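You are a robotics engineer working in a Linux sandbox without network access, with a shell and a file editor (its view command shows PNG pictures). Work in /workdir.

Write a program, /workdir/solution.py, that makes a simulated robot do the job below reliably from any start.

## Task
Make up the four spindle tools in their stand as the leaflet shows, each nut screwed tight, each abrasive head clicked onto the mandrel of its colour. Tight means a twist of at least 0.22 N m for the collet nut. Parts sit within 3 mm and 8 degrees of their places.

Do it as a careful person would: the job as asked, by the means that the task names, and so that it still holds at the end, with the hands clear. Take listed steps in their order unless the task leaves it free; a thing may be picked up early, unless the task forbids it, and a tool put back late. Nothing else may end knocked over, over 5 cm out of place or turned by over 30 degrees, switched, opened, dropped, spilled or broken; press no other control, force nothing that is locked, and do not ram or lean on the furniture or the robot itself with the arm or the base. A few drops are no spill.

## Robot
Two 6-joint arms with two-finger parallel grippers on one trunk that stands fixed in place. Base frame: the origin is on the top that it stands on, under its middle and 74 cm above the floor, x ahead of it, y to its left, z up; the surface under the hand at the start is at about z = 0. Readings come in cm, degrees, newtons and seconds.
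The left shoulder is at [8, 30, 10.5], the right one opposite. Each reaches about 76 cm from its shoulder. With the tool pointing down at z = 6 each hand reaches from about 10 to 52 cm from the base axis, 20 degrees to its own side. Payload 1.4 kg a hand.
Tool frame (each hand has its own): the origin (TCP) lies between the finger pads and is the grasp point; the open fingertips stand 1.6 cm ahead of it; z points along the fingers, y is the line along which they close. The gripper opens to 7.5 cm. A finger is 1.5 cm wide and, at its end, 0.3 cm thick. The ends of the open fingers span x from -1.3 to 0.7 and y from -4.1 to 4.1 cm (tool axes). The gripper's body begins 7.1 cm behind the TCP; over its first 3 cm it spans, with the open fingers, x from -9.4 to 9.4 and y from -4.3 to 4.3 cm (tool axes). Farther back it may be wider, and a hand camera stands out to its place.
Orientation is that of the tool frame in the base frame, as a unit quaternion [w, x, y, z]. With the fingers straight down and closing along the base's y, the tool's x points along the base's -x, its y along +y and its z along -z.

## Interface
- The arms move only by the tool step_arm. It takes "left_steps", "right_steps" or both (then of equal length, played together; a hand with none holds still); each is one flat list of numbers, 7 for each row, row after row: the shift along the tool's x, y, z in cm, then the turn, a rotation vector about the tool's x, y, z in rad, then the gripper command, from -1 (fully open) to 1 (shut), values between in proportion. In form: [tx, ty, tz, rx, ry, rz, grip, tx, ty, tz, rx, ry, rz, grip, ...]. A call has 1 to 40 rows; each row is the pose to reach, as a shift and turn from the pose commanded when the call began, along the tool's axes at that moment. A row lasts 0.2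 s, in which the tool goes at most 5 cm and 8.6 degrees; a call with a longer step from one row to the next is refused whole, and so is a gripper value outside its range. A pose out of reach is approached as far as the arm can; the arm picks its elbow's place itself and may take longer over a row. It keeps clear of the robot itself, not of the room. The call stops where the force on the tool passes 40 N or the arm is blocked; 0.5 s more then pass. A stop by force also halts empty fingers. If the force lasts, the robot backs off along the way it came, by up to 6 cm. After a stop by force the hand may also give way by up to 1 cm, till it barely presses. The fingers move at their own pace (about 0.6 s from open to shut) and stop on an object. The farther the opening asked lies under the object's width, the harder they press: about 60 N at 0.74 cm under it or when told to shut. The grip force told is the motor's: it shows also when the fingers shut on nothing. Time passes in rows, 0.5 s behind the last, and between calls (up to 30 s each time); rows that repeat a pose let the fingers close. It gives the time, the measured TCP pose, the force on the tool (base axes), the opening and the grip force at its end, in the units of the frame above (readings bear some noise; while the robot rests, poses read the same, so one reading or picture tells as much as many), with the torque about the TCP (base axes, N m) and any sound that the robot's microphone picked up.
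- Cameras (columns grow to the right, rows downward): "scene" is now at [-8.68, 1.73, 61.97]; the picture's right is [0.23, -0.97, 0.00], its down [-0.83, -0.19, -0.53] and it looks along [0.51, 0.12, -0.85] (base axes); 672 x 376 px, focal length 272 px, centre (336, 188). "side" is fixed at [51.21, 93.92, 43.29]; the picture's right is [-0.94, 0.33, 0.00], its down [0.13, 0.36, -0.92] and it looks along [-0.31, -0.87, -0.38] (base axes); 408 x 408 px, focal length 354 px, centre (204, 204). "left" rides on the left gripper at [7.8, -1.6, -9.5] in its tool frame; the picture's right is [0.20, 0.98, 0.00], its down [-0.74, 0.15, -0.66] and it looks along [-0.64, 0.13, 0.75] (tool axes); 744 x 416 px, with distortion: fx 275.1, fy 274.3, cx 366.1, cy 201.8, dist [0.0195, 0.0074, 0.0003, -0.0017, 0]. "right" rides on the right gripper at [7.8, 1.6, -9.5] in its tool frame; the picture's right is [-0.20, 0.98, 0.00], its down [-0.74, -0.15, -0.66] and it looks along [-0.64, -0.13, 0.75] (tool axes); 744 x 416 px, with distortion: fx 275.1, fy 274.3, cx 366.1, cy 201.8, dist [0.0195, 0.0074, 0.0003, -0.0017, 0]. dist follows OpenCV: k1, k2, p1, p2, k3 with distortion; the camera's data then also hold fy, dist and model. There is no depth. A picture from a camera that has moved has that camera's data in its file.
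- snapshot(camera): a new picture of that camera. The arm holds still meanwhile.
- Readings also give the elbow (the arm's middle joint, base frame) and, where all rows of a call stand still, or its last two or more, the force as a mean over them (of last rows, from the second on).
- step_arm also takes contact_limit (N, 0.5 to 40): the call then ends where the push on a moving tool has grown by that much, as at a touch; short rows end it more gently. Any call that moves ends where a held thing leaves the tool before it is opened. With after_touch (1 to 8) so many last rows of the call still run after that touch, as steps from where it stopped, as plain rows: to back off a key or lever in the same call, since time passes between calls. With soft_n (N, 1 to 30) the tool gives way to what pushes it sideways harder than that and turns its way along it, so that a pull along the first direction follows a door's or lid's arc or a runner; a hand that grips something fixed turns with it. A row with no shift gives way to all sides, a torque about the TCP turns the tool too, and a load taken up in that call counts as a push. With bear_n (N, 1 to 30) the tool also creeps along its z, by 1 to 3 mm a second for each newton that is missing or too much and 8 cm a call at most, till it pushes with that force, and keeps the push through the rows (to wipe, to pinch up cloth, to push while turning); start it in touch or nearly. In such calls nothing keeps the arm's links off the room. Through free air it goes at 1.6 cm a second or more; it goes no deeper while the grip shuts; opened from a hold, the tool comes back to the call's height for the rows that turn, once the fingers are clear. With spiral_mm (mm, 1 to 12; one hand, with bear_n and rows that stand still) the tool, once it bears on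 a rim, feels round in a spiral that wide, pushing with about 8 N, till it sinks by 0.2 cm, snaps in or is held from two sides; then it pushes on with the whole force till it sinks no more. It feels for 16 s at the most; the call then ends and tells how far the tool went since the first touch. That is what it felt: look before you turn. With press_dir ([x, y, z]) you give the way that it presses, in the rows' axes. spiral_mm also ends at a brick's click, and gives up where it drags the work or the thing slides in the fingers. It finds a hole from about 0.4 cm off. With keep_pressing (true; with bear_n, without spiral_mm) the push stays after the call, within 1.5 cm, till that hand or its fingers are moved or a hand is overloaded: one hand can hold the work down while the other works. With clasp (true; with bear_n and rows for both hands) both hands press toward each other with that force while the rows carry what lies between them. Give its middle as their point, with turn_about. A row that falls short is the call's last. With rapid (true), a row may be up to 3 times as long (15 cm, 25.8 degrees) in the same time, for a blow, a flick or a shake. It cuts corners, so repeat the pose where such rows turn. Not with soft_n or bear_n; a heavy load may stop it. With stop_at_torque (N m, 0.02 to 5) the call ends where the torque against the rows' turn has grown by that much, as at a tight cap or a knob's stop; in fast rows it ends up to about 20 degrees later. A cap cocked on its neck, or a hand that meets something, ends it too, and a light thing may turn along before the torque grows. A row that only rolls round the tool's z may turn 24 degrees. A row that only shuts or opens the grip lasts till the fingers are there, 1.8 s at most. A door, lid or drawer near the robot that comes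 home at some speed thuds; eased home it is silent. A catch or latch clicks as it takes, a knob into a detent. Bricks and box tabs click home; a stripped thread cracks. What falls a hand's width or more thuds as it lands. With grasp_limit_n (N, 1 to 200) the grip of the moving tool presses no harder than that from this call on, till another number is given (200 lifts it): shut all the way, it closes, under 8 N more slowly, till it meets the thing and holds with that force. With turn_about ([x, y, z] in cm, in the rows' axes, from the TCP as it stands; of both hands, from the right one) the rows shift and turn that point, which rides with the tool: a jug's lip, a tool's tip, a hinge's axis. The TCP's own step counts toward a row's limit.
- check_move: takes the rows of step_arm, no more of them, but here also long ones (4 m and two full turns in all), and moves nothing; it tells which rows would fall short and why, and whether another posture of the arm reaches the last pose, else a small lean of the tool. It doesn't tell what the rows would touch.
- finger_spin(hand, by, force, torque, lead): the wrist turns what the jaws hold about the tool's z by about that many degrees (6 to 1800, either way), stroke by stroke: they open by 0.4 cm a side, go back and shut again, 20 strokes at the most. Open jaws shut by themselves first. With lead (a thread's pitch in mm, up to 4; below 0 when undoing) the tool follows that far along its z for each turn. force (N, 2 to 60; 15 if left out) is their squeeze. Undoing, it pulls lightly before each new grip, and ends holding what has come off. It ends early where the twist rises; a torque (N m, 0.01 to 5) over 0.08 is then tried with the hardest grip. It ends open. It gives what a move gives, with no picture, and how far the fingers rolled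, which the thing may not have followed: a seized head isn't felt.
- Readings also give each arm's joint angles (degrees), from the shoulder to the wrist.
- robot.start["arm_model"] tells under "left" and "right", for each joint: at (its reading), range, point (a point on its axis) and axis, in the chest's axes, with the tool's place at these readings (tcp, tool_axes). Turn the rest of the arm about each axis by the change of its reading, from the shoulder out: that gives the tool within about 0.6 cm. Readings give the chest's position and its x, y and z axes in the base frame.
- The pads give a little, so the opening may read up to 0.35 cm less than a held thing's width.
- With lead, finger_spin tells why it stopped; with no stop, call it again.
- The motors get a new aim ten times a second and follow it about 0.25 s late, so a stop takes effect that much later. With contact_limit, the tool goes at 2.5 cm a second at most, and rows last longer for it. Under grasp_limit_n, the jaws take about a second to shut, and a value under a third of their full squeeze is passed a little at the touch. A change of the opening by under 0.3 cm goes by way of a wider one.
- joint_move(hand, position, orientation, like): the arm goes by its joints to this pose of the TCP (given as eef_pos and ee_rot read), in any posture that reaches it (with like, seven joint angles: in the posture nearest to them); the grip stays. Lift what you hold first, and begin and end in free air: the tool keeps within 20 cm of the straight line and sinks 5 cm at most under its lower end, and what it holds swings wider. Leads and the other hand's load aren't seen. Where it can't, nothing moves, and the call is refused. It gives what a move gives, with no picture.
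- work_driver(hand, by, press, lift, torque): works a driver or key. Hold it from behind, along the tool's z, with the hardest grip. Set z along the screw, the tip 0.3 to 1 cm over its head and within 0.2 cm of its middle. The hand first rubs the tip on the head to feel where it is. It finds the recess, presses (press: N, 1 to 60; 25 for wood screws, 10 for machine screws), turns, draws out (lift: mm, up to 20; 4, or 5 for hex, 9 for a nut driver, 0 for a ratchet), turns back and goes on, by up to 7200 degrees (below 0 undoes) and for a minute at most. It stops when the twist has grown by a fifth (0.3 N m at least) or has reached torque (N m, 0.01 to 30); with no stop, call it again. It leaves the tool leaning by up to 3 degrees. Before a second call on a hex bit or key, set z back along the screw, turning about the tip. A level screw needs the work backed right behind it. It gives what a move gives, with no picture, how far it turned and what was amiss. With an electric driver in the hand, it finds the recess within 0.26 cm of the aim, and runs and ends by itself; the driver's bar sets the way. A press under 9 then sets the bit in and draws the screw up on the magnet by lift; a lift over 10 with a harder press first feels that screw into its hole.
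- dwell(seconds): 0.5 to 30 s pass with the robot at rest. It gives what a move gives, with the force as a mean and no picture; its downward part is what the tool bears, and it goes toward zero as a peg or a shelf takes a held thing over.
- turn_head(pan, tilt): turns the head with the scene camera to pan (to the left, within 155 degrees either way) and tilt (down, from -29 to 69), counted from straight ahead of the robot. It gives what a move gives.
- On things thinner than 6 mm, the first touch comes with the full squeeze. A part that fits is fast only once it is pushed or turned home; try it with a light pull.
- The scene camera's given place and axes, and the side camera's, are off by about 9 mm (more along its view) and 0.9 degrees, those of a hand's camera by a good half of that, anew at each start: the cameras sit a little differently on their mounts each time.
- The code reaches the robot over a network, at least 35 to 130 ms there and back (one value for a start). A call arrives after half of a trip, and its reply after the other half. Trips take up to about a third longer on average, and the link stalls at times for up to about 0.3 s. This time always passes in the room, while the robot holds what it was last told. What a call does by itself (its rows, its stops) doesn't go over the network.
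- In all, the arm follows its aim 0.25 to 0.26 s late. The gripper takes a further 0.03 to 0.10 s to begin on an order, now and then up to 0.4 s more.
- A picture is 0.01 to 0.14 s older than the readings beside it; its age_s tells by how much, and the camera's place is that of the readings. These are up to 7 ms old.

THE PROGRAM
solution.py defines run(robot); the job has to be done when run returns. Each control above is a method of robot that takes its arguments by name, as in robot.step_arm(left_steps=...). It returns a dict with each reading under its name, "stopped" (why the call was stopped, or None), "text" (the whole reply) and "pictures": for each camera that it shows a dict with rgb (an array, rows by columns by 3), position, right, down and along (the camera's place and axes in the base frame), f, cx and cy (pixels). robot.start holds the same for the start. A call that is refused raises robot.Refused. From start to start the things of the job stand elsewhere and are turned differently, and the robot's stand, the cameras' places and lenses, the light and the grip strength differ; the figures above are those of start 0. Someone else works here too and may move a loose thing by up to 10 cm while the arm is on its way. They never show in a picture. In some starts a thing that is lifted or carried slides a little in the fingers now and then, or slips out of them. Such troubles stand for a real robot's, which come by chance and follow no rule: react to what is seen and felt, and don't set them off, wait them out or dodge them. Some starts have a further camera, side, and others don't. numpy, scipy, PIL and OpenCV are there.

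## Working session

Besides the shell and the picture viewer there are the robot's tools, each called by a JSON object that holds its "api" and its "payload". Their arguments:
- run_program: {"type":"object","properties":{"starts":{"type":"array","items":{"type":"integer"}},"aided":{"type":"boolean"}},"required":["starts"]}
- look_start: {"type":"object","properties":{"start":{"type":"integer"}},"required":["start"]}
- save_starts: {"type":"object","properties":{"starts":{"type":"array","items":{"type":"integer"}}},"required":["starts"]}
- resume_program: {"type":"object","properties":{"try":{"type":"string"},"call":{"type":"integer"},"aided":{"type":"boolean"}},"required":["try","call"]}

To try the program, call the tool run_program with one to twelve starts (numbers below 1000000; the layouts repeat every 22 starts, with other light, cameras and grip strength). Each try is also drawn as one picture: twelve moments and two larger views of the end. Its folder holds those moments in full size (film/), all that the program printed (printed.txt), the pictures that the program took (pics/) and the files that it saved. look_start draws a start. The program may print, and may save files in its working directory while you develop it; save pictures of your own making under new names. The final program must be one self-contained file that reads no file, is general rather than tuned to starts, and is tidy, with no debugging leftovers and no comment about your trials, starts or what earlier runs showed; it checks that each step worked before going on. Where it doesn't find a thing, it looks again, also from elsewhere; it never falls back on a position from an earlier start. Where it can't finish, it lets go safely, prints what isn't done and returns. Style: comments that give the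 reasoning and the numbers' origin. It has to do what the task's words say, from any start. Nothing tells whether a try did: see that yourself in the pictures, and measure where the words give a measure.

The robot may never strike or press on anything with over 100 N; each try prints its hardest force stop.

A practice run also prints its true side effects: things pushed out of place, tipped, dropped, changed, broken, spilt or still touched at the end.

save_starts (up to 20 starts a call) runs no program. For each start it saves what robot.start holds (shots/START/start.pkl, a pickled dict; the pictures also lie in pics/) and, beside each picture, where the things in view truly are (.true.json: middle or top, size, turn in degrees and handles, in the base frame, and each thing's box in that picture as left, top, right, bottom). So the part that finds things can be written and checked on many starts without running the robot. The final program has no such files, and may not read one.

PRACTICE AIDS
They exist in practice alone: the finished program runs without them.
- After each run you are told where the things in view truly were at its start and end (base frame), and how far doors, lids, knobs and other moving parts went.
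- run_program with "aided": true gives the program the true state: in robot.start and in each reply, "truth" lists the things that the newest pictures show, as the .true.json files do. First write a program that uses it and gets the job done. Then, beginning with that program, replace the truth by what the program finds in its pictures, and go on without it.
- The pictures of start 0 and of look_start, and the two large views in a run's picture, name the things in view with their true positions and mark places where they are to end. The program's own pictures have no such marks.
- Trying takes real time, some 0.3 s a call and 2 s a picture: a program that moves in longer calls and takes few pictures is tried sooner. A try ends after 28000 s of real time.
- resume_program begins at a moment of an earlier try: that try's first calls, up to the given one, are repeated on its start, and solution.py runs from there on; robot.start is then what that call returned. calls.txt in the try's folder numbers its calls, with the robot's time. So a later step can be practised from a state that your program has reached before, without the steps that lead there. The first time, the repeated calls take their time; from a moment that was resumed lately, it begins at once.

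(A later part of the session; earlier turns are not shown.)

```bash
cd /workdir; cat src/c_pictures.py src/d_world.py
```

```text
# ---------------------------------------------------------------------------------------------
# Pictures, and what the models would look like in them.
# ---------------------------------------------------------------------------------------------

class Rays:
    """Rays from one eye, with the first surface that each meets: the table, or a body."""

    def __init__(self, eye, directions, scene=(), table=True):
        self.eye, self.directions = eye, directions
        sinking = (directions[:, Z] < -1e-3) & table
        self.depth = np.where(sinking, -eye[Z] / np.minimum(directions[:, Z], -1e-3), 1e3)
        self.material = np.full(len(directions), MATERIAL.table)
        self.index = np.full(len(directions), -1)
        self.normal = np.tile(UP, (len(directions), 1))
        for index, (body, pose) in enumerate(scene):
            self.add(body.shape, pose, index)

    def add(self, shape, pose, index=0):
        def passing(eye, directions, centre, radius):
            offset = centre - eye
            along = directions @ offset
            return np.flatnonzero((offset @ offset - along**2 < radius**2) & (along > -radius))

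        axes = pose[:3, :3]
        near = passing(self.eye, self.directions, place(pose) + axes @ shape.ball[0], shape.ball[1])
        if not len(near):
            return
        eye, directions = (self.eye - place(pose)) @ axes, self.directions[near] @ axes
        for solid in shape.solids:
            close = passing(eye, directions, *solid.ball)
            if not len(close):
                continue
            rate = directions[close] @ solid.planes[:, :3].T + 1e-12
            depth = -(solid.planes[:, :3] @ eye + solid.planes[:, 3]) / rate
            entries = np.where(rate < 0, depth, -1e9)
            entry, leave = entries.max(1), np.where(rate >= 0, depth, 1e9).min(1)
            hit = (0 < entry) & (entry < leave) & (entry < self.depth[near[close]])
            rays = near[close[hit]]
            self.depth[rays], self.material[rays], self.index[rays] = entry[hit], solid.material, index
            self.normal[rays] = solid.planes[entries[hit].argmax(1), :3] @ axes.T

    def points(self):
        return self.eye + self.directions * self.depth[:, None]


class View:
    """One picture, with the arms' readings at the time. World.stage gives it its pose."""

    def __init__(self, camera, picture, postures):
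        self.camera, self.postures = camera, postures
        self.rgb = np.ascontiguousarray(picture['rgb'], np.uint8)
        self.size = np.array(self.rgb.shape[1::-1])
        self.focal = np.array([picture['f'], picture.get('fy', picture['f'])])
        self.centre = np.array([picture['cx'], picture['cy']])
        self.lens = np.array(picture.get('dist', np.zeros(5)), float)
        self.told = shift(picture['position'])
        axes = np.transpose([picture[name] for name in ('right', 'down', 'along')])
        self.told[:3, :3] = Rotation.from_matrix(axes).as_matrix()
        self.pose, self.frames, self.cells, self.fitted = self.told, None, None, False

    def project(self, points):
        """Pixels of points; those behind the camera land far outside the picture."""
        local = (points - place(self.pose)) @ self.pose[:3, :3]
        depth = np.maximum(local[..., Z], .3)
        x, y = np.clip(local[..., X] / depth, -3, 3), np.clip(local[..., Y] / depth, -3, 3)
        k1, k2, p1, p2 = self.lens[:4]
        square = x * x + y * y
        gain = 1 + square * (k1 + k2 * square) + 2 * (p1 * y + p2 * x)
        pixels = np.stack([x * gain + p2 * square, y * gain + p1 * square], -1)
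        return np.where(local[..., Z:] > .3, pixels * self.focal + self.centre, -3000)

    def directions(self, pixels):
        matrix = np.vstack([np.c_[np.diag(self.focal), self.centre], UP])
        flat = cv2.undistortPoints(pixels.astype(float).reshape(-1, 1, 2), matrix, self.lens)[:, 0]
        return unit(np.c_[flat, np.ones(len(flat))] @ self.pose[:3, :3].T)

    def cast(self, pixels, scene):
        return Rays(place(self.pose), self.directions(pixels), scene)

    def lattice(self, stride):
        rows, columns = grid(*[np.arange(stride // 2, n, stride) for n in self.size[::-1]])
        return np.c_[columns, rows]

    def shows(self, pixels, margin=2):
        return ((pixels > margin) & (pixels < self.size - 1 - margin)).all(-1)

    def cells_at(self, pixels):
        pixels = np.clip(pixels + .5, 0, self.size - 1).astype(np.int32)
        return self.cells[pixels[..., 1], pixels[..., 0]]

    def flow(self, points):
        """How the pixels of points move with a twist of space: n x 2 x 6."""
        moved = self.project(points[:, None] + .01 * np.eye(3)) - self.project(points)[:, None]
        by_shift = np.swapaxes(moved, 1, 2) / .01
        return np.concatenate([by_shift, np.cross(points[:, None], by_shift)], -1)

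    def outline(self, scene, wanted, spacing):
        """Evenly spaced points on the visible edges of some bodies, with what lies each side."""
        eye, found = place(self.pose), []
        for index in wanted:
            body, pose = scene[index]
            local_eye = (eye - place(pose)) @ pose[:3, :3]
            facing = np.einsum('efk,ek->ef', body.shape.flanks, local_eye - body.shape.edges[:, 0]) > 0
            edges = body.shape.edges[facing.any(1) & (body.shape.sharp | ~facing.all(1))]
            # Long edges are cut into pieces of 2 cm, since near pieces look longer than far ones.
            pieces = np.ceil(norm(edges[:, 1] - edges[:, 0]) / 2).astype(int)
            edge = np.repeat(np.arange(len(edges)), pieces)
            run = (edges[edge, 1] - edges[edge, 0]) / pieces[edge, None]
            start = edges[edge, 0] + run * (np.arange(len(edge)) - np.searchsorted(edge, edge))[:, None]
            sight = start + run / 2 - local_eye
            count = norm(np.cross(run, sight)) / np.maximum(norm(sight), 4)**2 * self.focal[0] / spacing
            marks = np.arange(.5, count.sum())
            k = np.searchsorted(count.cumsum(), marks)
            points = start[k] + run[k] * ((count.cumsum()[k] - marks) / count[k])[:, None]
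            found.append((np.full(len(k), index), points, carry(pose, points),
                          carry(pose, points + .01 * unit(run[k]))))
        index, local, points, ahead = map(np.concatenate, zip(*found))
        pixels = self.project(points)
        keep = np.flatnonzero(self.shows(pixels, 5))
        if not len(keep):
            return None
        normals = unit(self.project(ahead[keep]) - pixels[keep])[:, ::-1] * (1, -1)
        beside = self.directions(np.vstack([pixels[keep] - 1.5 * normals, pixels[keep] + 1.5 * normals]))
        rays = Rays(eye, np.vstack([unit(points[keep] - eye), beside]), scene)
        behind = norm(points[keep] - eye) - rays.depth.reshape(3, -1)
        sides, facets = rays.material.reshape(3, -1)[1:], rays.normal.reshape(3, -1, 3)[1:]
        visible = (behind[0] < .04) & (behind.max(0) < 1.2) & (sides != MATERIAL.robot).all(0)
        visible &= (sides[0] != sides[1]) | ((facets[0] * facets[1]).sum(1) < .7)
        keep = keep[visible]
        if not len(keep):
            return None
        return SimpleNamespace(index=index[keep], local=local[keep], normals=normals[visible],
                               sides=sides[:, visible])

    def edges_near(self, pixels, outline, doubt):
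        """For each outline point, the likeliest edge along its normal: offset and quality."""
        offsets = np.arange(-1, 1.001, 1 / 32) * 16
        offsets = offsets[abs(offsets) <= min(2.5 * doubt.max(), 13) + 3]
        line = pixels[:, None] + offsets[:, None] * outline.normals[:, None]
        along = outline.normals[:, None, ::-1] * (1, -1)
        # Three lines average the grain, and the square root evens it between dark and bright.
        profile = np.mean([cv2.remap(self.rgb, (line + k * along).astype(np.float32), None, cv2.INTER_LINEAR,
                                     borderMode=cv2.BORDER_REPLICATE) for k in (-1, 0, 1)], 0)
        profile = 12 * np.sqrt(profile + 8)
        slope = norm(profile[:, 2:] - profile[:, :-2])
        before, peak, after, offsets = slope[:, 2:-4], slope[:, 3:-3], slope[:, 4:-2], offsets[4:-4]
        cells = self.cells_at(line)
        fits = np.minimum(ODDS[outline.sides[0, :, None], cells[:, :-8]] / 2, 1)
        fits += np.minimum(ODDS[outline.sides[1, :, None], cells[:, 8:]] / 2, 1)
        quality = np.clip((peak - 3) / 10, 0, 1) * (.2 + .4 * fits) * (peak >= before) * (peak > after)
        best = (quality * np.exp(-.5 * (offsets / doubt[:, None])**2)).argmax(1)
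        before, peak, after, quality = [a[np.arange(len(best)), best] for a in (before, peak, after, quality)]
        fine = np.clip(.25 * (after - before) / (2 * peak - before - after + 1e-6), -.25, .25)
        return offsets[best] + fine, quality * (abs(offsets[best]) < 3 * doubt)


# ---------------------------------------------------------------------------------------------
# The world as believed: one Kalman filter over the errors of both arms and all cameras and the
# poses of all bodies. Every picture improves all of them.
# ---------------------------------------------------------------------------------------------

CAMERA_MOUNTS = {                           # the task's figures, as shift and rotation vector
    'left': as_pose([7.77, -1.64, -9.49, -.5992, -.4875, 1.3048]),
    'right': as_pose([7.79, 1.64, -9.48, -.5138, -.6325, 1.6891]),
}


def spread(xy, z, tilt, yaw):
    return np.array([xy, xy, z, tilt * DEG, tilt * DEG, yaw * DEG])


class Arm:
    """An arm's readings, and the errors that lie between them and its true pose."""

    # Joint zeros; sag per kg m; play that changes as the joints move; base; camera mount.
    ZERO, SAG, PLAY, BASE, MOUNT = (slice(k, k + 6) for k in range(0, 30, 6))
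    PLAY_SPREAD = np.array([.08, .08, .08, .13, .13, .13]) * DEG
    SPREAD = np.r_[np.array([.8, .5, .4, 3.5, 2.5, 3.5]) * DEG, np.array([0, .15, .25, 1, 1.5, 0]) * DEG,
                   PLAY_SPREAD, spread(.25, .15, .35, .2), spread(.45, .55, .35, .35)]
    # The zeros turn the hand by degrees, yet the task has the fingertips off by millimetres only:
    # the readings are shifted so that they are right with the hand straight down, 34 cm out.
    ZEROS_SHIFT = -tip_moves(chain(np.array([0, 24.6, -12.3, -12.3, 0, 0]) * DEG))

    def __init__(self, name):
        self.name, self.errors = name, np.zeros(30)
        self.errors[self.ZERO] = np.array([0, .25, -.45, 0, 0, 0]) * DEG    # means of many fits
        self.errors[self.SAG] = np.array([0, -.43, -.8, -5.5, -9, 0]) * DEG
        self.errors[self.BASE] = .25, 0, 0, 0, -.9 * DEG, 0
        self.joints, self.width, self.load = None, None, None

    def read(self, reply):
        angles, side = reply[self.name + '_joint angles'], 1 if self.name == 'left' else -1
        joints = np.array([-side * angles[0], angles[1], angles[3] - 90, angles[4] - 90,
                           side * (angles[5] - 90), side * angles[6]]) * DEG
        # The angles are rounded to 0.1 degrees, 0.7 mm at the tool; its place is told more finely.
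        frames = chain(joints)
        miss = np.array(reply[self.name + '_eef_pos']) - BASES[self.name] - place(frames[6])
        self.joints = joints + np.linalg.lstsq(tip_moves(frames), miss, rcond=None)[0]
        self.width = reply[self.name + '_gripper_width']

    def nudge(self, step):
        self.errors += step

    def base(self):
        return shift(BASES[self.name] + self.ZEROS_SHIFT @ self.errors[self.ZERO]) @ as_pose(self.errors[self.BASE])

    def mount(self):
        return nudged(CAMERA_MOUNTS[self.name], self.errors[self.MOUNT])

    def bend(self, joints):
        errors = self.errors
        return errors[self.ZERO] + errors[self.PLAY] + errors[self.SAG] * gravity_torque(chain(joints))

    def frames(self, joints):
        return self.base() @ chain(joints + self.bend(joints))

    def tool(self, joints=None):
        """Where the tool truly is at these readings."""
        return self.frames(self.joints if joints is None else joints)[..., 6, :, :]

    def joints_for(self, tool):
        """The readings at which the tool is truly at this pose."""
        joints = solve_chain(inverse(self.base()) @ tool)
        return joints - self.bend(joints)

    def tool_twists(self, frames):
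        """How each error moves the tool: 6 x 30."""
        by_joint = joint_twists(frames).T
        return np.hstack([by_joint + np.pad(self.ZEROS_SHIFT, ((0, 3), (0, 0))), by_joint * gravity_torque(frames),
                          by_joint, twists(place(self.base())), np.zeros((6, 6))])


class FixedCamera:
    """How the scene or side camera sits off the pose that it is said to have."""

    SPREAD = spread(.7, 1., .8, .8)

    def __init__(self):
        self.offset = np.eye(4)

    def nudge(self, step):
        self.offset = self.offset @ as_pose(step)


class World:
    def __init__(self):
        self.slots, self.cov, self.bodies = {}, np.zeros((0, 0)), []
        self.arms = {name: Arm(name) for name in BASES}
        self.cameras = {**self.arms, 'scene': FixedCamera(), 'side': FixedCamera()}
        for camera in self.cameras.values():
            self.doubt(camera, camera.SPREAD)
        self.settled, self.table_colour = {}, {}
        self.random = np.random.default_rng(0)

    def doubt(self, owner, sigmas):
        """Forgets what is known of the owner's errors; they now have these spreads."""
        if owner not in self.slots:
            self.slots[owner] = len(self.cov) + np.arange(len(sigmas))
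            self.cov = np.pad(self.cov, (0, len(sigmas)))
        slots = self.slots[owner]
        self.cov[slots] = self.cov[:, slots] = 0
        self.cov[slots, slots] = sigmas**2

    def add(self, body, sigmas):
        self.bodies.append(body)
        self.doubt(body, sigmas)
        return body

    def remove(self, body):
        self.bodies.remove(body)
        keep = np.delete(np.arange(len(self.cov)), self.slots.pop(body))
        self.cov = self.cov[np.ix_(keep, keep)]
        self.slots = {owner: np.searchsorted(keep, slots) for owner, slots in self.slots.items()}

    def frozen(self):
        """A copy to try things out in: its cameras stay where each picture's fit left them."""
        twin = copy.copy(self)
        twin.slots, twin.cov, twin.bodies = {}, np.zeros((0, 0)), list(self.bodies)
        return twin

    def nudge(self, step):
        for owner, slots in self.slots.items():
            owner.nudge(step[slots])

    def loosen(self, arm, joints):
        """The play that a picture has shown holds nearby, and fades over some 15 degrees."""
        moved = norm(joints - self.settled.get(arm, joints))
        kept, slots = np.exp(-(moved + .02) / .25), self.slots[arm][Arm.PLAY]
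        self.settled[arm] = joints
        arm.errors[Arm.PLAY] *= kept
        self.cov[slots] *= kept
        self.cov[:, slots] *= kept
        self.cov[slots, slots] += (1 - kept**2) * Arm.PLAY_SPREAD**2

    def other(self, arm):
        return next(other for other in self.arms.values() if other is not arm)

    def pose_of(self, body):
        return body.holder.tool() @ body.pose if body.holder else body.pose

    def view(self, camera, picture):
        """Wraps a picture, and sorts its pixels by their colour against the table's."""
        view = View(camera, picture, {arm: (arm.joints, arm.width) for arm in self.arms.values()})
        pixels = view.lattice(12)
        rays = view.cast(pixels, self.stage(view))
        x, y, _ = rays.points().T
        smooth = cv2.GaussianBlur(view.rgb.astype(np.float32), (0, 0), .7)
        bare = smooth[pixels[:, 1], pixels[:, 0]][(rays.index < 0) & (0 < x) & (x < 60) & (abs(y) < 75)]
        # The table is the one warm, pale thing here: blue is 0.75 to 0.97 of red on every camera.
        red, green, blue = bare.T + 1
        bare = bare[(.7 * red < blue) & (blue < .97 * red) & (abs(green / red - .95) < .12) & (red > 60)]
        if len(bare) > 40 or camera not in self.table_colour:
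            self.table_colour[camera] = np.median(bare, 0) if len(bare) else np.array([135., 127, 110])
        view.cells = colour_cells(smooth / self.table_colour[camera].astype(np.float32))
        return view

    def stage(self, view):
        """Sets the view's pose as now believed, and lists (body, pose) for all that it may show."""
        frames, camera = view.frames, self.cameras[view.camera]
        if camera in self.slots:
            frames = view.frames = {arm: arm.frames(joints) for arm, (joints, _) in view.postures.items()}
            view.pose = frames[camera][6] @ camera.mount() if camera in frames else view.told @ camera.offset
        scene = [(b, frames[b.holder][6] @ b.pose if b.holder else b.pose) for b in self.bodies]
        scene.append((Body('robot', None, FOOTINGS), np.eye(4)))
        for arm, (_, width) in view.postures.items():
            tool = frames[arm][6]
            scene += [(Body('robot', None, shape), frames[arm][k]) for k, shape in LIMBS.items()]
            scene += [(Body('finger', None, shape, arm), tool @ shift((0, side * width / 2, 0)))
                      for side, shape in FINGERS.items()]
            if arm is not camera:
                scene.append((Body('robot', None, STALK), tool))
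        return scene

    def sway(self, view, body, pose):
        """How each error in the filter moves a body against the view's camera: 6 x n."""
        moves, camera = np.zeros((6, len(self.cov))), self.cameras[view.camera]
        axes = view.frames[body.holder][6, :3, :3] if body.holder else np.eye(3)
        if body in self.slots:
            moves[:, self.slots[body]] = twists(place(pose), axes)
        if camera not in self.slots:
            return moves
        if body.holder:
            moves[:, self.slots[body.holder]] += body.holder.tool_twists(view.frames[body.holder])
        if camera in view.frames:
            own = camera.tool_twists(view.frames[camera])
            own[:, Arm.MOUNT] = twists(place(view.pose), view.frames[camera][6, :3, :3])
        else:
            own = twists(place(view.pose), view.pose[:3, :3])
        moves[:, self.slots[camera]] -= own
        return moves

    def align(self, view, prior, scene, wanted):
        """A rough step that lays the bodies on their colours, by the cross-entropy method."""
        corners = np.vstack([view.project(carry(scene[k][1], scene[k][0].shape.points)) for k in wanted])
        pixels = view.lattice(1)
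        pixels = pixels[((pixels >= corners.min(0)) & (pixels <= corners.max(0))).all(1)]
        pixels = pixels[self.random.permutation(len(pixels))[:12000]]
        if not len(pixels):
            return np.zeros(len(self.cov))
        rays = view.cast(pixels, scene)
        chosen = np.flatnonzero(np.isin(rays.index, wanted))[:500]
        if len(chosen) < 10:
            return np.zeros(len(self.cov))
        pixels, material = pixels[chosen], rays.material[chosen]
        sways = {k: self.sway(view, *scene[k]) for k in wanted}
        values, vectors = np.linalg.eigh(prior)
        root = vectors * np.sqrt(np.maximum(values, 0))
        moves = np.vstack([flow @ sways[k] for flow, k in zip(view.flow(rays.points()[chosen]), rays.index[chosen])])
        # Only the few mixes of errors that move pixels much are worth a search.
        modes = np.linalg.svd(moves @ root, full_matrices=False)[2][:8]
        root, best = root @ modes.T, np.zeros(len(modes))
        moves, scatter = (moves @ root).T, 1.3 * np.eye(len(modes))
        for count in (2000, 700, 500, 400, 300, 300, 300):
            tries = best + self.random.normal(size=(count, len(best))) @ scatter.T
            cells = view.cells_at(pixels + (tries @ moves).reshape(count, -1, 2))
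            score = np.clip(ODDS[material, cells] - ODDS[MATERIAL.table, cells], -4, 4).mean(1)
            elite = tries[np.argsort(.01 * (tries**2).sum(1) - score)[:30]]
            best, scatter = elite.mean(0), np.linalg.cholesky(1.5 * np.cov(elite.T) + 1e-5 * np.eye(len(best)))
        return root @ best

    def fit(self, view, bodies=None, fingers=False, rough=True):
        """Learns from a picture. Returns, for each body in it, how many outline points show and
        the share of them that found their edge; nothing if the fixtures cannot be made to fit.
        Unless the poses are rough, the edges are only sought close by."""
        camera = self.cameras[view.camera]
        if camera in view.postures and camera in self.slots:
            self.loosen(camera, view.postures[camera][0])
        for widening in (0, 0, .3, 1):
            prior = self.cov.copy()
            if camera in self.slots:
                prior[self.slots[camera], self.slots[camera]] += (widening * camera.SPREAD)**2
            seen, step, cov = self.match(view, prior, self.bodies if bodies is None else bodies, fingers, rough)
            counts, shares = np.transpose([seen[b] for b in seen if b.kind in LANDMARKS] + [(0, 0)])
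            unsure = camera in self.slots and prior[self.slots[camera], self.slots[camera]].max() > .15
            if counts @ shares >= (.7 if widening or unsure else .55) * counts.sum() - 30 * (not unsure):
                self.cov, view.fitted = cov, True
                return seen
            self.nudge(-step)
        self.stage(view)
        view.fitted = False
        return {}

    def match(self, view, prior, bodies, fingers, rough):
        """One iterated Kalman update on edges, sought in a narrowing band round the outlines."""
        scene, total, cov, seen = self.stage(view), np.zeros(len(prior)), prior, {}
        wanted = [k for k, (body, _) in enumerate(scene) if body in bodies or
                  (fingers and body.kind == 'finger' and body.holder.name == view.camera)]
        for stage in range(8):
            if stage in (0, 1, 3, 5):
                outline = view.outline(scene, wanted, 3.)
            if outline is None:
                self.nudge(-total)
                return {}, 0 * total, prior
            groups = {k: outline.index == k for k in np.unique(outline.index)}
            sways = {k: self.sway(view, *scene[k]) for k in groups}
            points, doubt = np.zeros_like(outline.local), np.zeros(len(outline.local))
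            for k, own in groups.items():
                points[own] = carry(scene[k][1], outline.local[own])
            slopes = np.einsum('ni,nij->nj', outline.normals, view.flow(points))
            for k, own in groups.items():
                doubt[own] = abs((slopes[own] @ (sways[k] @ cov @ sways[k].T) * slopes[own]).sum(1))**.5
            if stage == 0:
                # Edges can be told apart only within a few pixels; colours reach farther.
                lost = [k for k, own in groups.items() if rough and np.percentile(doubt[own], 80) > 3]
                step = self.align(view, prior, scene, lost) if lost else total
                band = min(doubt.max(), 3)
            else:
                # In pixels: the grain, and a quarter of a millimetre for the models' errors.
                noise = np.hypot(.45, .025 * view.focal[0] / norm(points - place(view.pose)))
                doubt = np.hypot(band if stage < 4 else np.minimum(doubt, band), 1.6 * noise)
                offset, quality = view.edges_near(view.project(points), outline, doubt)
                # Neighbours on an edge share their error: about six count as one.
                weight = quality / (1 + (offset / doubt)**2)**2 / noise**2 / 6
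                firm, pull, seen, band = np.zeros_like(cov), np.zeros_like(total), {}, .7 * band
                for k, own in groups.items():
                    share = np.mean((quality[own] > .25) & (abs(offset[own]) < 1.5 * doubt[own]))
                    seen[scene[k][0]] = own.sum(), share
                    weighted = slopes[own].T * weight[own] * min(1, (share / .4)**4)
                    firm += sways[k].T @ (weighted @ slopes[own]) @ sways[k]
                    pull += sways[k].T @ (weighted @ offset[own])
                cov = np.linalg.solve(np.eye(len(cov)) + prior @ firm, prior)
                step = cov @ (pull + firm @ total) - total
            self.nudge(step)
            total, scene = total + step, self.stage(view)
        return seen, total, (cov + cov.T) / 2
```

```bash
cd /workdir; cat src/e_search.py src/g_motion.py
```

```text
# ---------------------------------------------------------------------------------------------
# Finding things: a pose is scored by how much better the pictures' colours are explained with
# the body there than without it.
# ---------------------------------------------------------------------------------------------

def even_directions(count):
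    z = (np.arange(count) + .5) / count * 2 - 1
    angle = np.arange(count) * np.pi * (3 - np.sqrt(5))
    return np.c_[np.sqrt(1 - z * z) * np.cos(angle), np.sqrt(1 - z * z) * np.sin(angle), z]


SIGHTS = even_directions(160)
TABLE_FRONT, TABLE_BACK, TABLE_HALF = -6, 77, 64            # the stand is in the middle of its length


def probes_of(shape):
    """For each line of sight: points spread over what shows, their materials, and the area that
    each stands for. Felt tells little, so it gets few points."""
    if shape.probes is None:
        centre, radius = shape.ball
        random, count, found = np.random.default_rng(0), 64 if radius < 6 else 200, []
        for sight in SIGHTS:
            across = np.linalg.svd(sight[None])[2][1:]
            flat = (shape.points - centre) @ across.T
            aims = centre + random.uniform(flat.min(0), flat.max(0), (12 * count, 2)) @ across
            rays = Rays(centre + 200 * sight, unit(aims - centre - 200 * sight), table=False)
            rays.add(shape, np.eye(4))
            hits = np.flatnonzero(rays.index == 0)
            rarity = np.where(rays.material[hits] == MATERIAL.felt, 6, 1)
            kept = np.resize(np.flatnonzero(np.arange(len(hits)) % rarity == 0), count)
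            found.append((rays.points()[hits[kept]], rays.material[hits[kept]],
                          np.ptp(flat, axis=0).prod() * len(hits) / len(aims) * rarity[kept] / rarity[kept].mean()))
        shape.probes = [np.array(part) for part in zip(*found)]
    return shape.probes


def resting(shape, x, y, floor, tilt, heading, spin):
    """Poses with the shape's middle over (x, y) and its lowest point at the floor's height."""
    poses = turn(Z, heading) @ turn(Y, tilt) @ turn(Z, spin - heading)
    lowest = (poses[..., Z, :3] @ shape.points[::2].T).min(-1)
    middle = poses[..., :3, :3] @ shape.ball[0]
    poses[..., :3, 3] = np.stack([x - middle[..., X], y - middle[..., Y], floor - lowest], -1)
    return poses


def heights(x, y, bodies):
    """The height of whatever is uppermost at these places."""
    eye = np.array([np.mean(x), np.mean(y), 900.])
    return Rays(eye, unit(np.c_[x, y, 0 * x] - eye), [(b, b.pose) for b in bodies]).points()[:, Z]


class Search:
    STRIDE = 3                              # pixels between the rays that draw the known scene

    def __init__(self, world, views):
        self.world, self.drawn = world, {}
        for view in views:
            scene = world.frozen().stage(view)
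            rays = self.drawn[view] = view.cast(view.lattice(self.STRIDE), scene)
            x, y, _ = rays.points().T
            middle = next((place(b.pose)[Y] for b in world.bodies if b.kind == 'stand'), y)
            rays.material[(rays.index < 0) & (x > TABLE_BACK)] = MATERIAL.wall
            rays.material[(rays.index < 0) & ((x < TABLE_FRONT) | (abs(y - middle) > TABLE_HALF))] = MATERIAL.room

    def add(self, body):
        for rays in self.drawn.values():
            rays.add(body.shape, body.pose)

    def sample(self, view, points):
        """At points: whether the view shows them, their colour cells, and the material known there."""
        rays, pixels = self.drawn[view], view.project(points)
        columns, rows = (view.size - 1 - self.STRIDE // 2) // self.STRIDE + 1
        cell = np.clip((pixels + .5) / self.STRIDE, 0, (columns - 1, rows - 1)).astype(np.int32)
        ray = cell[..., 1] * columns + cell[..., 0]
        shown = view.shows(pixels) & (rays.material[ray] != MATERIAL.robot)
        shown &= norm(points - rays.eye) < rays.depth[ray] + .5
        return shown, view.cells_at(pixels), rays.material[ray]

    def gain(self, shape, poses, rough=False):
        """For each pose the gain in log odds times area, and the area that showed. Rough poses
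        get fewer probes, and are forgiven for those that miss."""
        points, materials, areas = probes_of(shape)
        probes, worst = (points.shape[1] // 3, -1) if rough else (None, -4)
        gain, area = np.zeros(len(poses)), np.zeros(len(poses))
        middles = carry(poses, shape.ball[0][None])[:, 0]
        for view, rays in self.drawn.items():
            distance = norm(rays.eye - middles)
            near = view.shows(view.project(middles), -view.focal[0] * shape.ball[1] / distance[:, None])
            near = np.flatnonzero(near)
            for batch in np.array_split(near, len(near) // 3000 + 1):
                sight = np.einsum('nij,ni->nj', poses[batch, :3, :3], rays.eye - middles[batch])
                sight = (sight @ SIGHTS.T).argmax(1)
                shown, cells, known = self.sample(view, carry(poses[batch], points[sight, :probes]))
                material = materials[sight, :probes]
                shown &= (material != MATERIAL.felt) | (known == MATERIAL.blue)     # else it does not stand out
                weight = shown * areas[sight, :probes] * np.minimum(1, 40 / distance[batch, None])  # far views blur
                gain[batch] += (weight * np.clip(ODDS[material, cells] - ODDS[known, cells], worst, 4)).mean(1)
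                area[batch] += weight.mean(1)
        return gain, area

    def oddness(self, x, y, z):
        """The share of the views in which a point has a colour that the known scene lacks."""
        points, odd, seen = np.stack(np.broadcast_arrays(x, y, z), -1), 0, 0
        for view in self.drawn:
            shown, cells, known = self.sample(view, points)
            shown &= known != MATERIAL.room
            odd, seen = odd + shown * (ODDS[known, cells] < 2), seen + shown
        return odd / np.maximum(seen, 1)

    def polish(self, shape, start, scatter):
        """Climbs from the arguments of resting() to the best pose nearby."""
        best, scatter = np.array(start, float), np.array(scatter, float)
        for count in (300, 200, 120, 120, 120, 120, 120, 120):
            tries = best + self.world.random.normal(size=(count, 6)) * scatter
            tries[:, 2] = np.maximum(tries[:, 2], 0)
            elite = tries[np.argsort(-self.gain(shape, resting(shape, *tries.T))[0])[:12]]
            best, scatter = elite.mean(0), .7 * elite.std(0) + .35 * scatter
        return self.rate(shape, resting(shape, *best))

    def rate(self, shape, pose):
        gain, area = self.gain(shape, pose[None])
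        return SimpleNamespace(pose=pose, gain=gain[0], merit=gain[0] / (area[0] + .5))

    def best(self, shape, starts, scatter, count):
        """The best few distinct poses, each polished, from many rows of arguments of resting()."""
        if not len(starts):
            return []
        gain, found = self.gain(shape, resting(shape, *starts.T), rough=True)[0], []
        for _ in range(count):
            start = starts[gain.argmax()]
            if gain.max() <= 0:
                break
            found.append(self.polish(shape, start, scatter))
            if 0 < start[3] < np.pi:        # it lies, and may do so end for end
                found.append(self.polish(shape, start + (0, 0, 0, 0, np.pi, 0), scatter))
            gain[norm(starts[:, :2] - start[:2]) < 3] = 0
            gain[gaps(starts[:, None, :3] + UP * .5, 0, [(shape, found[-1].pose)], -FAR) < .15 * shape.radius] = 0
        return sorted(found, key=lambda f: -f.gain)

    def fixtures(self, kind):
        """Candidates for a fixture, which stands flat and turned no more than 40 degrees."""
        shape = SHAPES[kind]
        x, y = grid(np.arange(10, 75, 1.5), np.arange(-70, 70, 1.5))
        odd = self.oddness(x, y, shape.height * .6) > .4
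        k, spin = grid(np.flatnonzero(odd), np.arange(-40, 41, 8) * DEG)
        found = self.best(shape, np.c_[x[k], y[k], np.zeros((len(k), 3)), spin], (1, 1, 0, 0, 0, .07), 4)
        # A place that shows in many views gains most; one that fits has the best merit.
        return sorted((f for f in found if f.merit > 1), key=lambda f: -f.merit**3 * f.gain)

    def check(self, kind, pose, sigmas):
        """Fits a candidate's edges in its nearest views. Gives the body and the share that held."""
        world = self.world.frozen()
        body = world.add(Body(kind, pose), sigmas)
        probes = carry(pose, body.shape.points[::len(body.shape.points) // 30 + 1])
        views = [view for view in self.drawn if self.sample(view, probes)[0].mean() > .6]
        views = sorted(views, key=lambda view: norm(place(view.pose) - place(pose)))[:3]
        for view in views[::-1]:
            world.fit(view, [body])
        counts, shares = np.transpose([world.fit(view, [body]).get(body, (0, 0)) for view in views] + [(1, 0)])
        return body, counts @ shares / counts.sum()

    def parts(self, kind, count, x, y, tumbled=False, likely=()):
        """Candidates for a loose part over these points or at likely poses, best first. Only a
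        part that has tumbled may stand on its head."""
        shape = SHAPES[kind]
        floor = heights(x, y, [b for b in self.world.bodies if b.kind in LANDMARKS])
        if kind == 'felt bob':              # only a sliver of its hub stands out: try everywhere
            k, tilt = grid(np.arange(len(x)), (0, np.pi)[:1 + tumbled])
            found = self.best(shape, np.c_[x[k], y[k], floor[k], tilt, 0 * k, 0 * k], (.4, .4, 0, 0, 0, 0), 5)
        else:
            odd = self.oddness(x, y, floor + .6 * shape.height)
            k, tilt = grid(np.flatnonzero(odd > .2), (0, np.pi)[:1 + tumbled])
            starts = np.c_[x[k], y[k], floor[k] + .2, tilt, 0 * k, 0 * k]
            found = self.best(shape, starts, (.5, .5, .4, .12, 1.5, 1.5), count + 2)
        odd = self.oddness(x, y, floor + .8 * shape.radius)
        k, heading = grid(np.flatnonzero(odd > .4), np.arange(0, 360, 30) * DEG)
        starts = np.c_[x[k], y[k], floor[k], 0 * k + 84 * DEG, heading, heading]
        found += self.best(shape, starts, (.5, .5, .1, .2, .2, 1.), count // 2 + 2)
        found += [self.rate(shape, pose) for pose in likely]
        found = [f for f in found if f.merit > .4 and (tumbled or tilt_of(f.pose) < 120 * DEG)]
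        for f in found:
            f.body, f.share = self.check(kind, *at_rest(kind, f.pose, self.world.bodies))
        return sorted(found, key=lambda f: -f.merit * f.share**3 * f.gain**.3)


def floors(body, others):
    """The heights of the table and the fixtures under a part and just round it."""
    angles = np.arange(0, 360, 30) * DEG
    x, y = (body.middle()[:2] + (body.shape.radius + .3) * np.c_[np.cos(angles), np.sin(angles)]).T
    slabs = [Body(b.kind, b.pose, Shape(b.shape.solids[0])) for b in others if b.kind in LANDMARKS]
    return np.unique(heights(x, y, slabs).round(1))


def at_rest(kind, pose, others):
    """A rough pose of a loose part put straight if it stands, and the spreads of its errors."""
    if tilt_of(pose) > 9 * DEG:
        return pose, spread(.25, .2, 4, 8)
    body, z = Body(kind, pose), place(pose)[Z]
    floor = min(floors(body, others), key=lambda floor: abs(floor - z))
    pose = shift((*body.middle()[:2], floor if floor < 1 and z < 2 else z)) @ turn(Z, heading_of(pose))
    return pose, spread(.25, .01, .2, 15) if place(pose)[Z] < .1 else spread(.25, .1, 1.5, 15)


# ---------------------------------------------------------------------------------------------
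# Driving the robot. Every move is given from the measured pose, so that whatever the soft
# joints left over from the move before is made up for.
# ---------------------------------------------------------------------------------------------

class Trouble(Exception):
    """A step did not work as it should."""


def row_share(joints):
    """The steps between rows of joints, as shares of the 5 cm and 8.6 degrees that a row may go."""
    tools = chain(joints)[:, 6]
    steps = as_step(inverse(tools[:-1]) @ tools[1:])
    return np.maximum(norm(steps[:, :3]) / 4.5, norm(steps[:, 3:]) / (8.3 * DEG))


class Driver:
    def __init__(self, robot):
        self.robot, self.world = robot, World()
        self.planner, self.arms = Planner(self.world), list(self.world.arms.values())
        self.opening = {arm: FULL_OPENING for arm in self.arms}
        self.views, self.heard = [], ''
        self.read(robot.start)

    def read(self, reply):
        self.reply = reply
        self.heard += ' '.join(line for line in reply['text'].split('\n') if line.startswith('heard'))
        for arm in self.arms:
            arm.read(reply)
        return reply

    def rows(self, arm, joints, **options):
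        """Plays rows of joint readings, 0.2 s each, and returns why they stopped, if they did."""
        joints = np.vstack([arm.joints, joints])
        parts = row_share(joints).astype(int) + 1
        joints = np.vstack([np.linspace(a, b, n + 1)[1:] for a, b, n in zip(joints, joints[1:], parts)])
        origin, tools = chain(arm.joints)[6], chain(joints)[:, 6]
        grip = 1 - 2 * self.opening[arm] / FULL_OPENING
        for first in range(0, len(tools), 40):
            steps = as_step(inverse(origin) @ tools[first:first + 40])
            options[arm.name + '_steps'] = np.c_[steps, np.full(len(steps), grip)].ravel().tolist()
            if self.read(self.robot.step_arm(**options))['stopped']:
                break
            origin = tools[first:first + 40][-1]
        if arm.load and arm.width < .3:
            raise Trouble(f'the {arm.load.kind} slipped out of the fingers')
        if 'would meet' in self.reply['text']:
            raise Trouble(f'the {arm.name} arm would have met the robot')
        return self.reply['stopped']

    def follow(self, arm, corners):
        """Runs along a planned path, easing into each corner, since the arm lags by 0.25 s."""
        rows, start = [], arm.joints
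        for end in corners:
            for count in itertools.count(2):
                t = np.linspace(0, 1, count + 1)[:, None]
                joints = start + (end - start) * (t - .13 * np.sin(2 * np.pi * t))
                if row_share(joints).max() < 1:
                    break
            rows, start = rows + list(joints[1:]), end
        if self.rows(arm, rows):
            raise Trouble(f'the {arm.name} arm was stopped on its way: {self.reply["stopped"]}')

    def travel(self, arm, joints):
        way = self.planner.path(arm, joints, max(arm.width, self.opening[arm]))
        if not way:
            raise Trouble(f'no free path for the {arm.name} arm')
        self.follow(arm, way)

    def slide(self, arm, tool, step=1.2, rest=0, **options):
        """Moves the tool straight to a true pose, by so many cm a row."""
        start = arm.tool()
        change = np.r_[place(tool) - place(start), as_step(tool @ inverse(start))[3:]]
        count = int(max(norm(change[:3]) / step, norm(change[3:]) / (6 * DEG))) + 1
        joints = arm.joints_for(np.array([nudged(start, change * min(k / count, 1))
                                          for k in range(1, count + rest + 1)]))
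        if joint_room(joints).min() < 0:
            raise Trouble(f'the {arm.name} arm cannot reach')
        return self.rows(arm, joints, **options)

    def grip(self, arm, opening, **options):
        self.opening[arm] = min(opening, FULL_OPENING)
        self.rows(arm, [arm.joints] * 2, **options)
        return arm.width

    def park(self, arm):
        """Draws the arm in and swings it outward, where it is out of the way and out of view."""
        if abs(arm.joints - PARKED[arm.name]).max() > 3 * DEG:
            self.travel(arm, PARKED[arm.name])

    def picture(self, camera):
        view = self.world.view(camera, self.robot.snapshot(camera=camera)['pictures'][camera])
        self.views.append(view)
        return view

    def look(self, camera, **options):
        return self.world.fit(self.picture(camera), **options)

    def head_picture(self, point):
        pan = np.arctan2(point[Y], point[X] + 16) / DEG         # the head turns 16 cm behind the origin
        self.read(self.robot.turn_head(pan=float(pan), tilt=56.))
        return self.picture('scene')
```

```bash
cd /workdir; cat src/f_planning.py
```

```text
# ---------------------------------------------------------------------------------------------
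# Planning. The arm is a set of balls; a ball's distance from a convex solid is taken as its
# largest distance from any face's plane, which is never too optimistic.
# ---------------------------------------------------------------------------------------------

FULL_OPENING = 7.5
FAR = 3.                                    # gaps wider than this are all the same
HIGH = np.array([-15, 5, -45, 0]) * DEG     # shoulder to wrist: the hand drawn in, 30 cm up
PARKED = {name: np.r_[np.sign(y) * 60 * DEG, HIGH, 0] for name, (_, y, _) in BASES.items()}
OVERHEAD = 11.                              # clears the tallest loose thing, a chuck on a strip
FINGER_GAPS = (.7, .5, .35)                 # between each open finger and the part, as room allows

# How high on itself each part is held, how far ahead of the TCP, and how wide it is there.
# The collet is taken by the very tips, which must stay above the chuck that it goes into.
GRIPS = {kind: SimpleNamespace(height=height, depth=depth, width=width)
         for kinds, height, depth, width in (
             (['chuck'], 8.3, .5, 3.2), (['collet'], 2.65, 1.2, 2.38), (['nut'], 1.1, .9, 4.22),
             (['router bit', 'red mandrel', 'blue mandrel', 'yellow mandrel'], 5.8, .6, .98),
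             (['flap wheel'], 2.7, .8, 4.36), (['felt bob'], 2.5, .8, 3.2), (['disc pad'], 2.65, .8, 5))
         for kind in kinds}
LEANS, SPINS = np.arange(-136, 140, 4) * DEG, np.arange(0, 360, 10) * DEG


def grasp_of(kind, lean, spin, depth=None):
    """The tool in a part's frame. The fingers close across the part's axis, come from the side
    opposite to spin, and lean away from that axis, the camera's side lowest."""
    grip = GRIPS[kind]
    return (shift(UP * grip.height) @ turn(Z, spin) @ turn(Y, -lean) @ DOWN @
            shift((.1, 0, -(depth or grip.depth))))


def pinch(shape, grasps):
    """For each grasp, the middle and the width of what lies between the fingers, and by how much
    that width hangs on the hand's aim: a sure grasp is the same 2 mm farther in or out."""
    points = np.vstack([shape.points, probes_of(shape)[0].reshape(-1, 3)[::25]])
    x, y, z = np.moveaxis(carry(inverse(grasps), points), -1, 0)
    inside = np.minimum(np.minimum(1.66 - z, .56 - x), (x - .9 * z + 2.05) / 1.35)  # of a finger's outline
    y = np.where(z > -4.5, y, FULL_OPENING)                 # what would touch the palm does not fit
    (low, high), (sure_low, sure_high) = ((np.where(inside > margin, y, FAR).min(1), np.where(inside > margin, y, -FAR).max(1))
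                                          for margin in (-.25, .2))
    return (low + high) / 2, high - low, (high - sure_high) + (sure_low - low)


def hand_balls(arm, width):
    """Rows of x, y, z and radius in the tool frame; away from the tips they are padded."""
    balls = []
    for z, back, count, inner, thick in ((1.5, -.6, 3, 0, .32), (.8, -1.3, 4, 0, .42),
                                         (0, -2, 4, 0, .56), (-1, -2.9, 4, 0, .85),
                                         (-2, -3.9, 4, .1, 1.25), (-3.3, -5.4, 4, .2, 1.85),
                                         (-4.6, -8, 5, .3, 2.4), (-5.8, -9.8, 6, .2, 2.75)):
        balls += [(x, side * (width + inner + thick) / 2, z, (thick - inner) / 2) for side in (-1, 1)
                  for x in np.linspace(back + thick / 3, .56 - thick / 3, count)]
    balls += [(x, y, -7.6, 1.7) for x in np.linspace(-8.5, -.4, 5) for y in (-3.1, -1, 1, 3.1)]
    side = place(CAMERA_MOUNTS[arm.name])[Y]
    balls += [(8.5, side, -10.8, 2.1)] + [(x, side * (x + 4) / 12, -11.7, 1.4) for x in (0, 2, 4, 6)]
    return np.array(balls + [(-8, 0, -9.8, 2.3), (-4.4, 0, -11.5, 3.7), (-4.4, 0, -15.5, 3.7)])


LIMB_BALLS = {1: np.array([(0, 0, z, 4.2) for z in (3, 9, 15, 21, 26.4)]),
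              2: np.array([(x, 0, 6 * min(x / 6, 1), 4.5) for x in (6, 12, 18, 24.5)]),
              3: np.array([(0, 0, -7, 4.2), (6.7, 0, -6.7, 4.7)])}


def load_balls(shape, in_hand):
    """Points on a held part's rims."""
    points = shape.points[::2]
    return np.c_[carry(in_hand, points), np.zeros(len(points))]


def gaps(centres, radii, obstacles, floor=0.):
    """The smallest gap, for each row of balls, to the floor and the obstacles."""
    flat, radius = centres.reshape(-1, 3), np.resize(radii, centres.size // 3)
    x, y, z = np.ascontiguousarray(flat.T)
    gap = np.minimum(z - radius - floor, FAR)
    for shape, pose in obstacles:
        corners = carry(pose, shape.points)
        low, high = corners.min(0) - FAR, corners.max(0) + FAR
        near = np.flatnonzero((y + radius > low[Y]) & (y - radius < high[Y]))
        near = near[(z[near] - radius[near] < high[Z]) & (x[near] + radius[near] > low[X]) &
                    (x[near] - radius[near] < high[X])]
        if len(near):
            local = (flat[near] - place(pose)) @ pose[:3, :3]
            apart = np.min([(local @ s.planes[:, :3].T + s.planes[:, 3]).max(1) for s in shape.solids], 0)
            gap[near] = np.minimum(gap[near], apart - radius[near])
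    return gap.reshape(centres.shape[:-1]).min(-1)


def overlap(one, other):
    """Whether the axis of either body runs through the other."""
    return any(gaps(carry(a.pose, np.outer((.2, .5, .8), UP * a.shape.height)), 0, [(b.shape, b.pose)], -FAR) < .2
               for a, b in ((one, other), (other, one)))


def self_gap(arm, joints, hand):
    """How far a hand's balls are from where the robot refuses to go; it judges by its readings."""
    frames = shift(BASES[arm.name]) @ chain(joints)
    return np.min([gaps(carry(inverse(frame) @ frames[:, 6], hand[:, :3]), hand[:, 3], [(shape, np.eye(4))], -99)
                   for frame, shape in [(np.eye(4), KEEP_OUT)] + [(frames[:, k], s) for k, s in OWN_LIMBS.items()]], 0)


def above(arm, joints):
    """The joints 7 cm straight up, leaning outward as far as the wrist then needs; a list of one or none."""
    tool, across = arm.tool(joints), np.array([np.sin(joints[0]), -np.cos(joints[0]), 0])
    found = arm.joints_for(np.array([nudged(tool, np.r_[7 * UP, across * lean * DEG]) for lean in range(0, 41, 5)]))
    return list(found[joint_room(found) > 3 * DEG][:1])


def worth_seeing(points, cameras, near):
    """How well a hand's camera sees each point from each pose: best from close by and above."""
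    local = carry(inverse(cameras), points)
    across, down = (local[..., k] / np.maximum(local[..., Z], .1) for k in (X, Y))
    # The picture spans 1.3 by 0.72 each way; the fingers fill a wedge from its middle down.
    shown = (abs(across) < 1.2) & (abs(down) < .66) & (down < np.maximum(-.2, abs(across) - .7))
    distance = norm(local)
    steep = np.clip(2 * (place(cameras)[:, Z:] - points[:, Z]) / distance - .4, 0, 1)
    return (shown * np.minimum(1, near / distance) * steep / (1 + .3 * across**2)).astype(np.float32)


class Planner:
    def __init__(self, world):
        self.world, self.clutter = world, []

    def obstacles(self, arm, without):
        """What an arm may run into: the things, and the other arm. To be without that is to have it parked."""
        bodies = [b for b in self.world.bodies + self.clutter if b not in without and b.holder is not arm]
        other = self.world.other(arm)
        frames = other.frames(PARKED[other.name] if other in without else other.joints)
        limbs = [(shape, frames[k]) for k, shape in LIMBS.items()] + [(STALK, frames[6])]
        limbs += [(shape, frames[6] @ shift((0, side * other.width / 2, 0))) for side, shape in FINGERS.items()]
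        return [(b.shape, self.world.pose_of(b)) for b in bodies] + [(FOOTINGS, np.eye(4))], limbs

    def clearance(self, arm, joints, width, load=None, without=()):
        """At each row of joints the gap round the arm, and the height of its lowest point.
        The load is a held part's balls."""
        frames, hand = arm.frames(joints), hand_balls(arm, width)
        hand = hand if load is None else np.vstack([hand, load])
        balls = {6: hand, 2: LIMB_BALLS[2], 3: LIMB_BALLS[3]}
        centres = np.concatenate([carry(frames[:, k], b[:, :3]) for k, b in balls.items()], 1)
        radii = np.concatenate([b[:, 3] for b in balls.values()])
        things, limbs = self.obstacles(arm, without)
        # The robot keeps its arms a centimetre farther apart than they are thick.
        gap = np.minimum(gaps(centres, radii, things), gaps(centres, radii + 1, limbs, -99))
        own = self_gap(arm, joints, hand)   # has its margin built in, so it only has to be positive
        return np.where(own > 0, gap, np.minimum(gap, own)), (centres[..., Z] - radii).min(1)

    def path(self, arm, goal, width):
        """Corners of a free path in joint space: straight if it can be, else by way of height.
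        Since things may have been moved, it keeps overhead except near its ends."""
        load = load_balls(arm.load.shape, arm.load.pose) if arm.load else None
        start = arm.joints
        end_gaps, end_lows = self.clearance(arm, np.array([start, goal]), width, load)

        def grade(corners):
            """3 for a roomy path overhead, 2 for a roomy one, 1 for a tight one, 0 if it is blocked."""
            joints = np.vstack([np.linspace(a, b, int(abs(b - a).max() / (2 * DEG)) + 2)
                                for a, b in zip(corners, corners[1:])])
            tips = place(arm.tool(joints))
            off = tips[:, None] - tips[[0, -1]]
            gap, low = self.clearance(arm, joints, width, load)
            # Near its ends a path cannot be asked for more room than the ends have.
            tight, roomy = ((gap > (end_gaps - .2 * abs(end_gaps) - .05 + growth * norm(off)).min(1).clip(max=most)).all()
                            for growth, most in ((.05, .7), (.2, 2.5)))
            high = (low > (end_lows - 1 + .5 * norm(off[..., :2])).min(1).clip(max=OVERHEAD)).all()
            return int(tight) + roomy + (roomy and high)

        def raised(joints, part):
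            return np.r_[joints[0], joints[1:5] + part * (HIGH - joints[1:5]), joints[5]]

        def escape(joints, towards):
            """Short steps out of a tight corner, each to more room and height and toward the other end."""
            for count in range(8):
                steps = self.world.random.normal(size=(200, 6)) * (1.5 + count) * DEG
                (half, _), (gap, low) = (self.clearance(arm, joints + part * steps, width, load) for part in (.5, 1))
                worth = np.minimum(gap, half + .3) + .15 * low.clip(max=OVERHEAD + 2) - 2 * norm(joints + steps - towards)
                joints = joints + steps[np.where(joint_room(joints + steps) > 3 * DEG, worth, -np.inf).argmax()]
                yield joints

        def best_of(ways):
            best, found = 0, None
            for way in sorted(ways, key=lambda way: abs(np.diff([start, *way, goal], axis=0)).max(1).sum() + .2 * len(way)):
                best, found = max((best, found), (grade([start, *way, goal]), way + [goal]), key=lambda b: b[0])
                if best == 3:
                    break
            return best, found

        ways = [[]] + [[raised((start + goal) / 2, part)] for part in (.3, .6)]
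        outs, ins = ([[], above(arm, end)] + [[raised(end, part)] for part in (.3, .6, 1)] +
                     [above(arm, end) + [raised(end, 1)]] for end in (start, goal))
        best, found = best_of(ways + [out + into[::-1] for out in outs for into in ins])
        for _ in range(3):
            if best < 2:
                outs, ins = ([way[:n] + [raised(way[n - 1], 1)] * high for n in (2, 4, 8) for high in (0, 1)]
                             for way in (list(escape(start, goal)), list(escape(goal, start))))
                ways = [out + into[::-1] for out in [[]] + outs for into in [[]] + ins]
                best, found = max((best, found), best_of(ways), key=lambda b: b[0])
        return found

    def viewpoint(self, arm, points, weights, near, around=None):
        """Corners of a path to where the hand's camera sees the most weight of these points, and
        what each is worth from there. Closer than near is worth no more. If joints are given to
        stay around, the view is sought there."""
        random = self.world.random
        if around is None:
            towards = points[weights > 0] - BASES[arm.name]
            bearings = (np.arctan2(towards[:, Y], towards[:, X]) / DEG).clip(-140, 140)
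            low = (max(bearings.min() - 40, -130), -40, -50, -70, -50, -112)
            high = (min(bearings.max() + 40, 130), 70, 60, -5, 50, 112)
            joints, around, hurry = random.uniform(low, high, (12000, 6)) * DEG, arm.joints, .06
        else:
            joints, hurry = around + (random.normal(size=(4000, 6)) * (6, 14, 14, 18, 10, 15) - (0, 10, 5, 0, 0, 0)) * DEG, .4
        cameras = arm.tool(joints) @ arm.mount()
        keep = (cameras[:, Z, Z] < -.4) & (place(cameras)[:, Z] > OVERHEAD + 7) & (joint_room(joints) > 3 * DEG)
        joints, cameras = joints[keep], cameras[keep]
        worth = np.vstack([worth_seeing(points, batch, near) for batch in np.array_split(cameras, 30)])
        best = np.argsort(-worth @ weights * (1 - hurry * abs(joints - around).max(1)))[:600]
        for batch in np.array_split(best, 6) if len(best) > 5 else ():
            gap, low = self.clearance(arm, joints[batch], FULL_OPENING)
            for k in batch[(gap >= FAR - .5) & (low > OVERHEAD + 1.5)][:2]:
                way = self.path(arm, joints[k], FULL_OPENING)
                if way and worth[k] @ weights > 0:
                    return way, worth[k]
        return None, 0 * weights

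    def strain(self, arm, body, tools, rise, width=None, blocked=np.inf):
        """The cost of each pose of the tool round a body, as the hand comes down from a height and
        goes up again: infinite where a joint comes near its stop, and from blocked upward where
        the hand is too near to anything."""
        width = (width or GRIPS[body.kind].width) + 2 * FINGER_GAPS[-1]
        hand, cost = hand_balls(arm, width), np.full(len(tools), np.inf)
        able = np.flatnonzero((carry(tools, hand[:, :3])[..., Z] - hand[:, 3]).min(1) > .1)
        joints = arm.joints_for(shift(np.outer((0, .5, 1), UP * rise))[:, None] @ tools[able])
        room = joint_room(joints).min(0) / DEG
        able, joints, room = able[room > 4], joints[:, room > 4], room[room > 4]
        if len(able):
            gap = self.clearance(arm, joints.reshape(-1, 6), width, without=(body, self.world.other(arm)))[0]
            gap = gap.reshape(3, -1).min(0)
            # An arm that is nearly straight needs large, uncertain joint moves for small steps.
            straight = np.maximum(-joints[..., 2].min(0) / DEG - 35, 0) / 15
            cost[able] = np.where(gap > .1, 8 / room + .25 / np.clip(gap, .1, 1) + straight, blocked + 20 * (.1 - gap))
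        return cost

    def opening(self, arm, body, joints, width):
        """How far to open the fingers round a body, so that they are as clear of it as of all else."""
        def room(gap):
            around = self.clearance(arm, joints[None], width + 2 * gap, without=(body, self.world.other(arm)))[0][0]
            return min(gap, around + .1)
        return width + 2 * max(FINGER_GAPS, key=lambda gap: room(gap) + .1 * gap)
```

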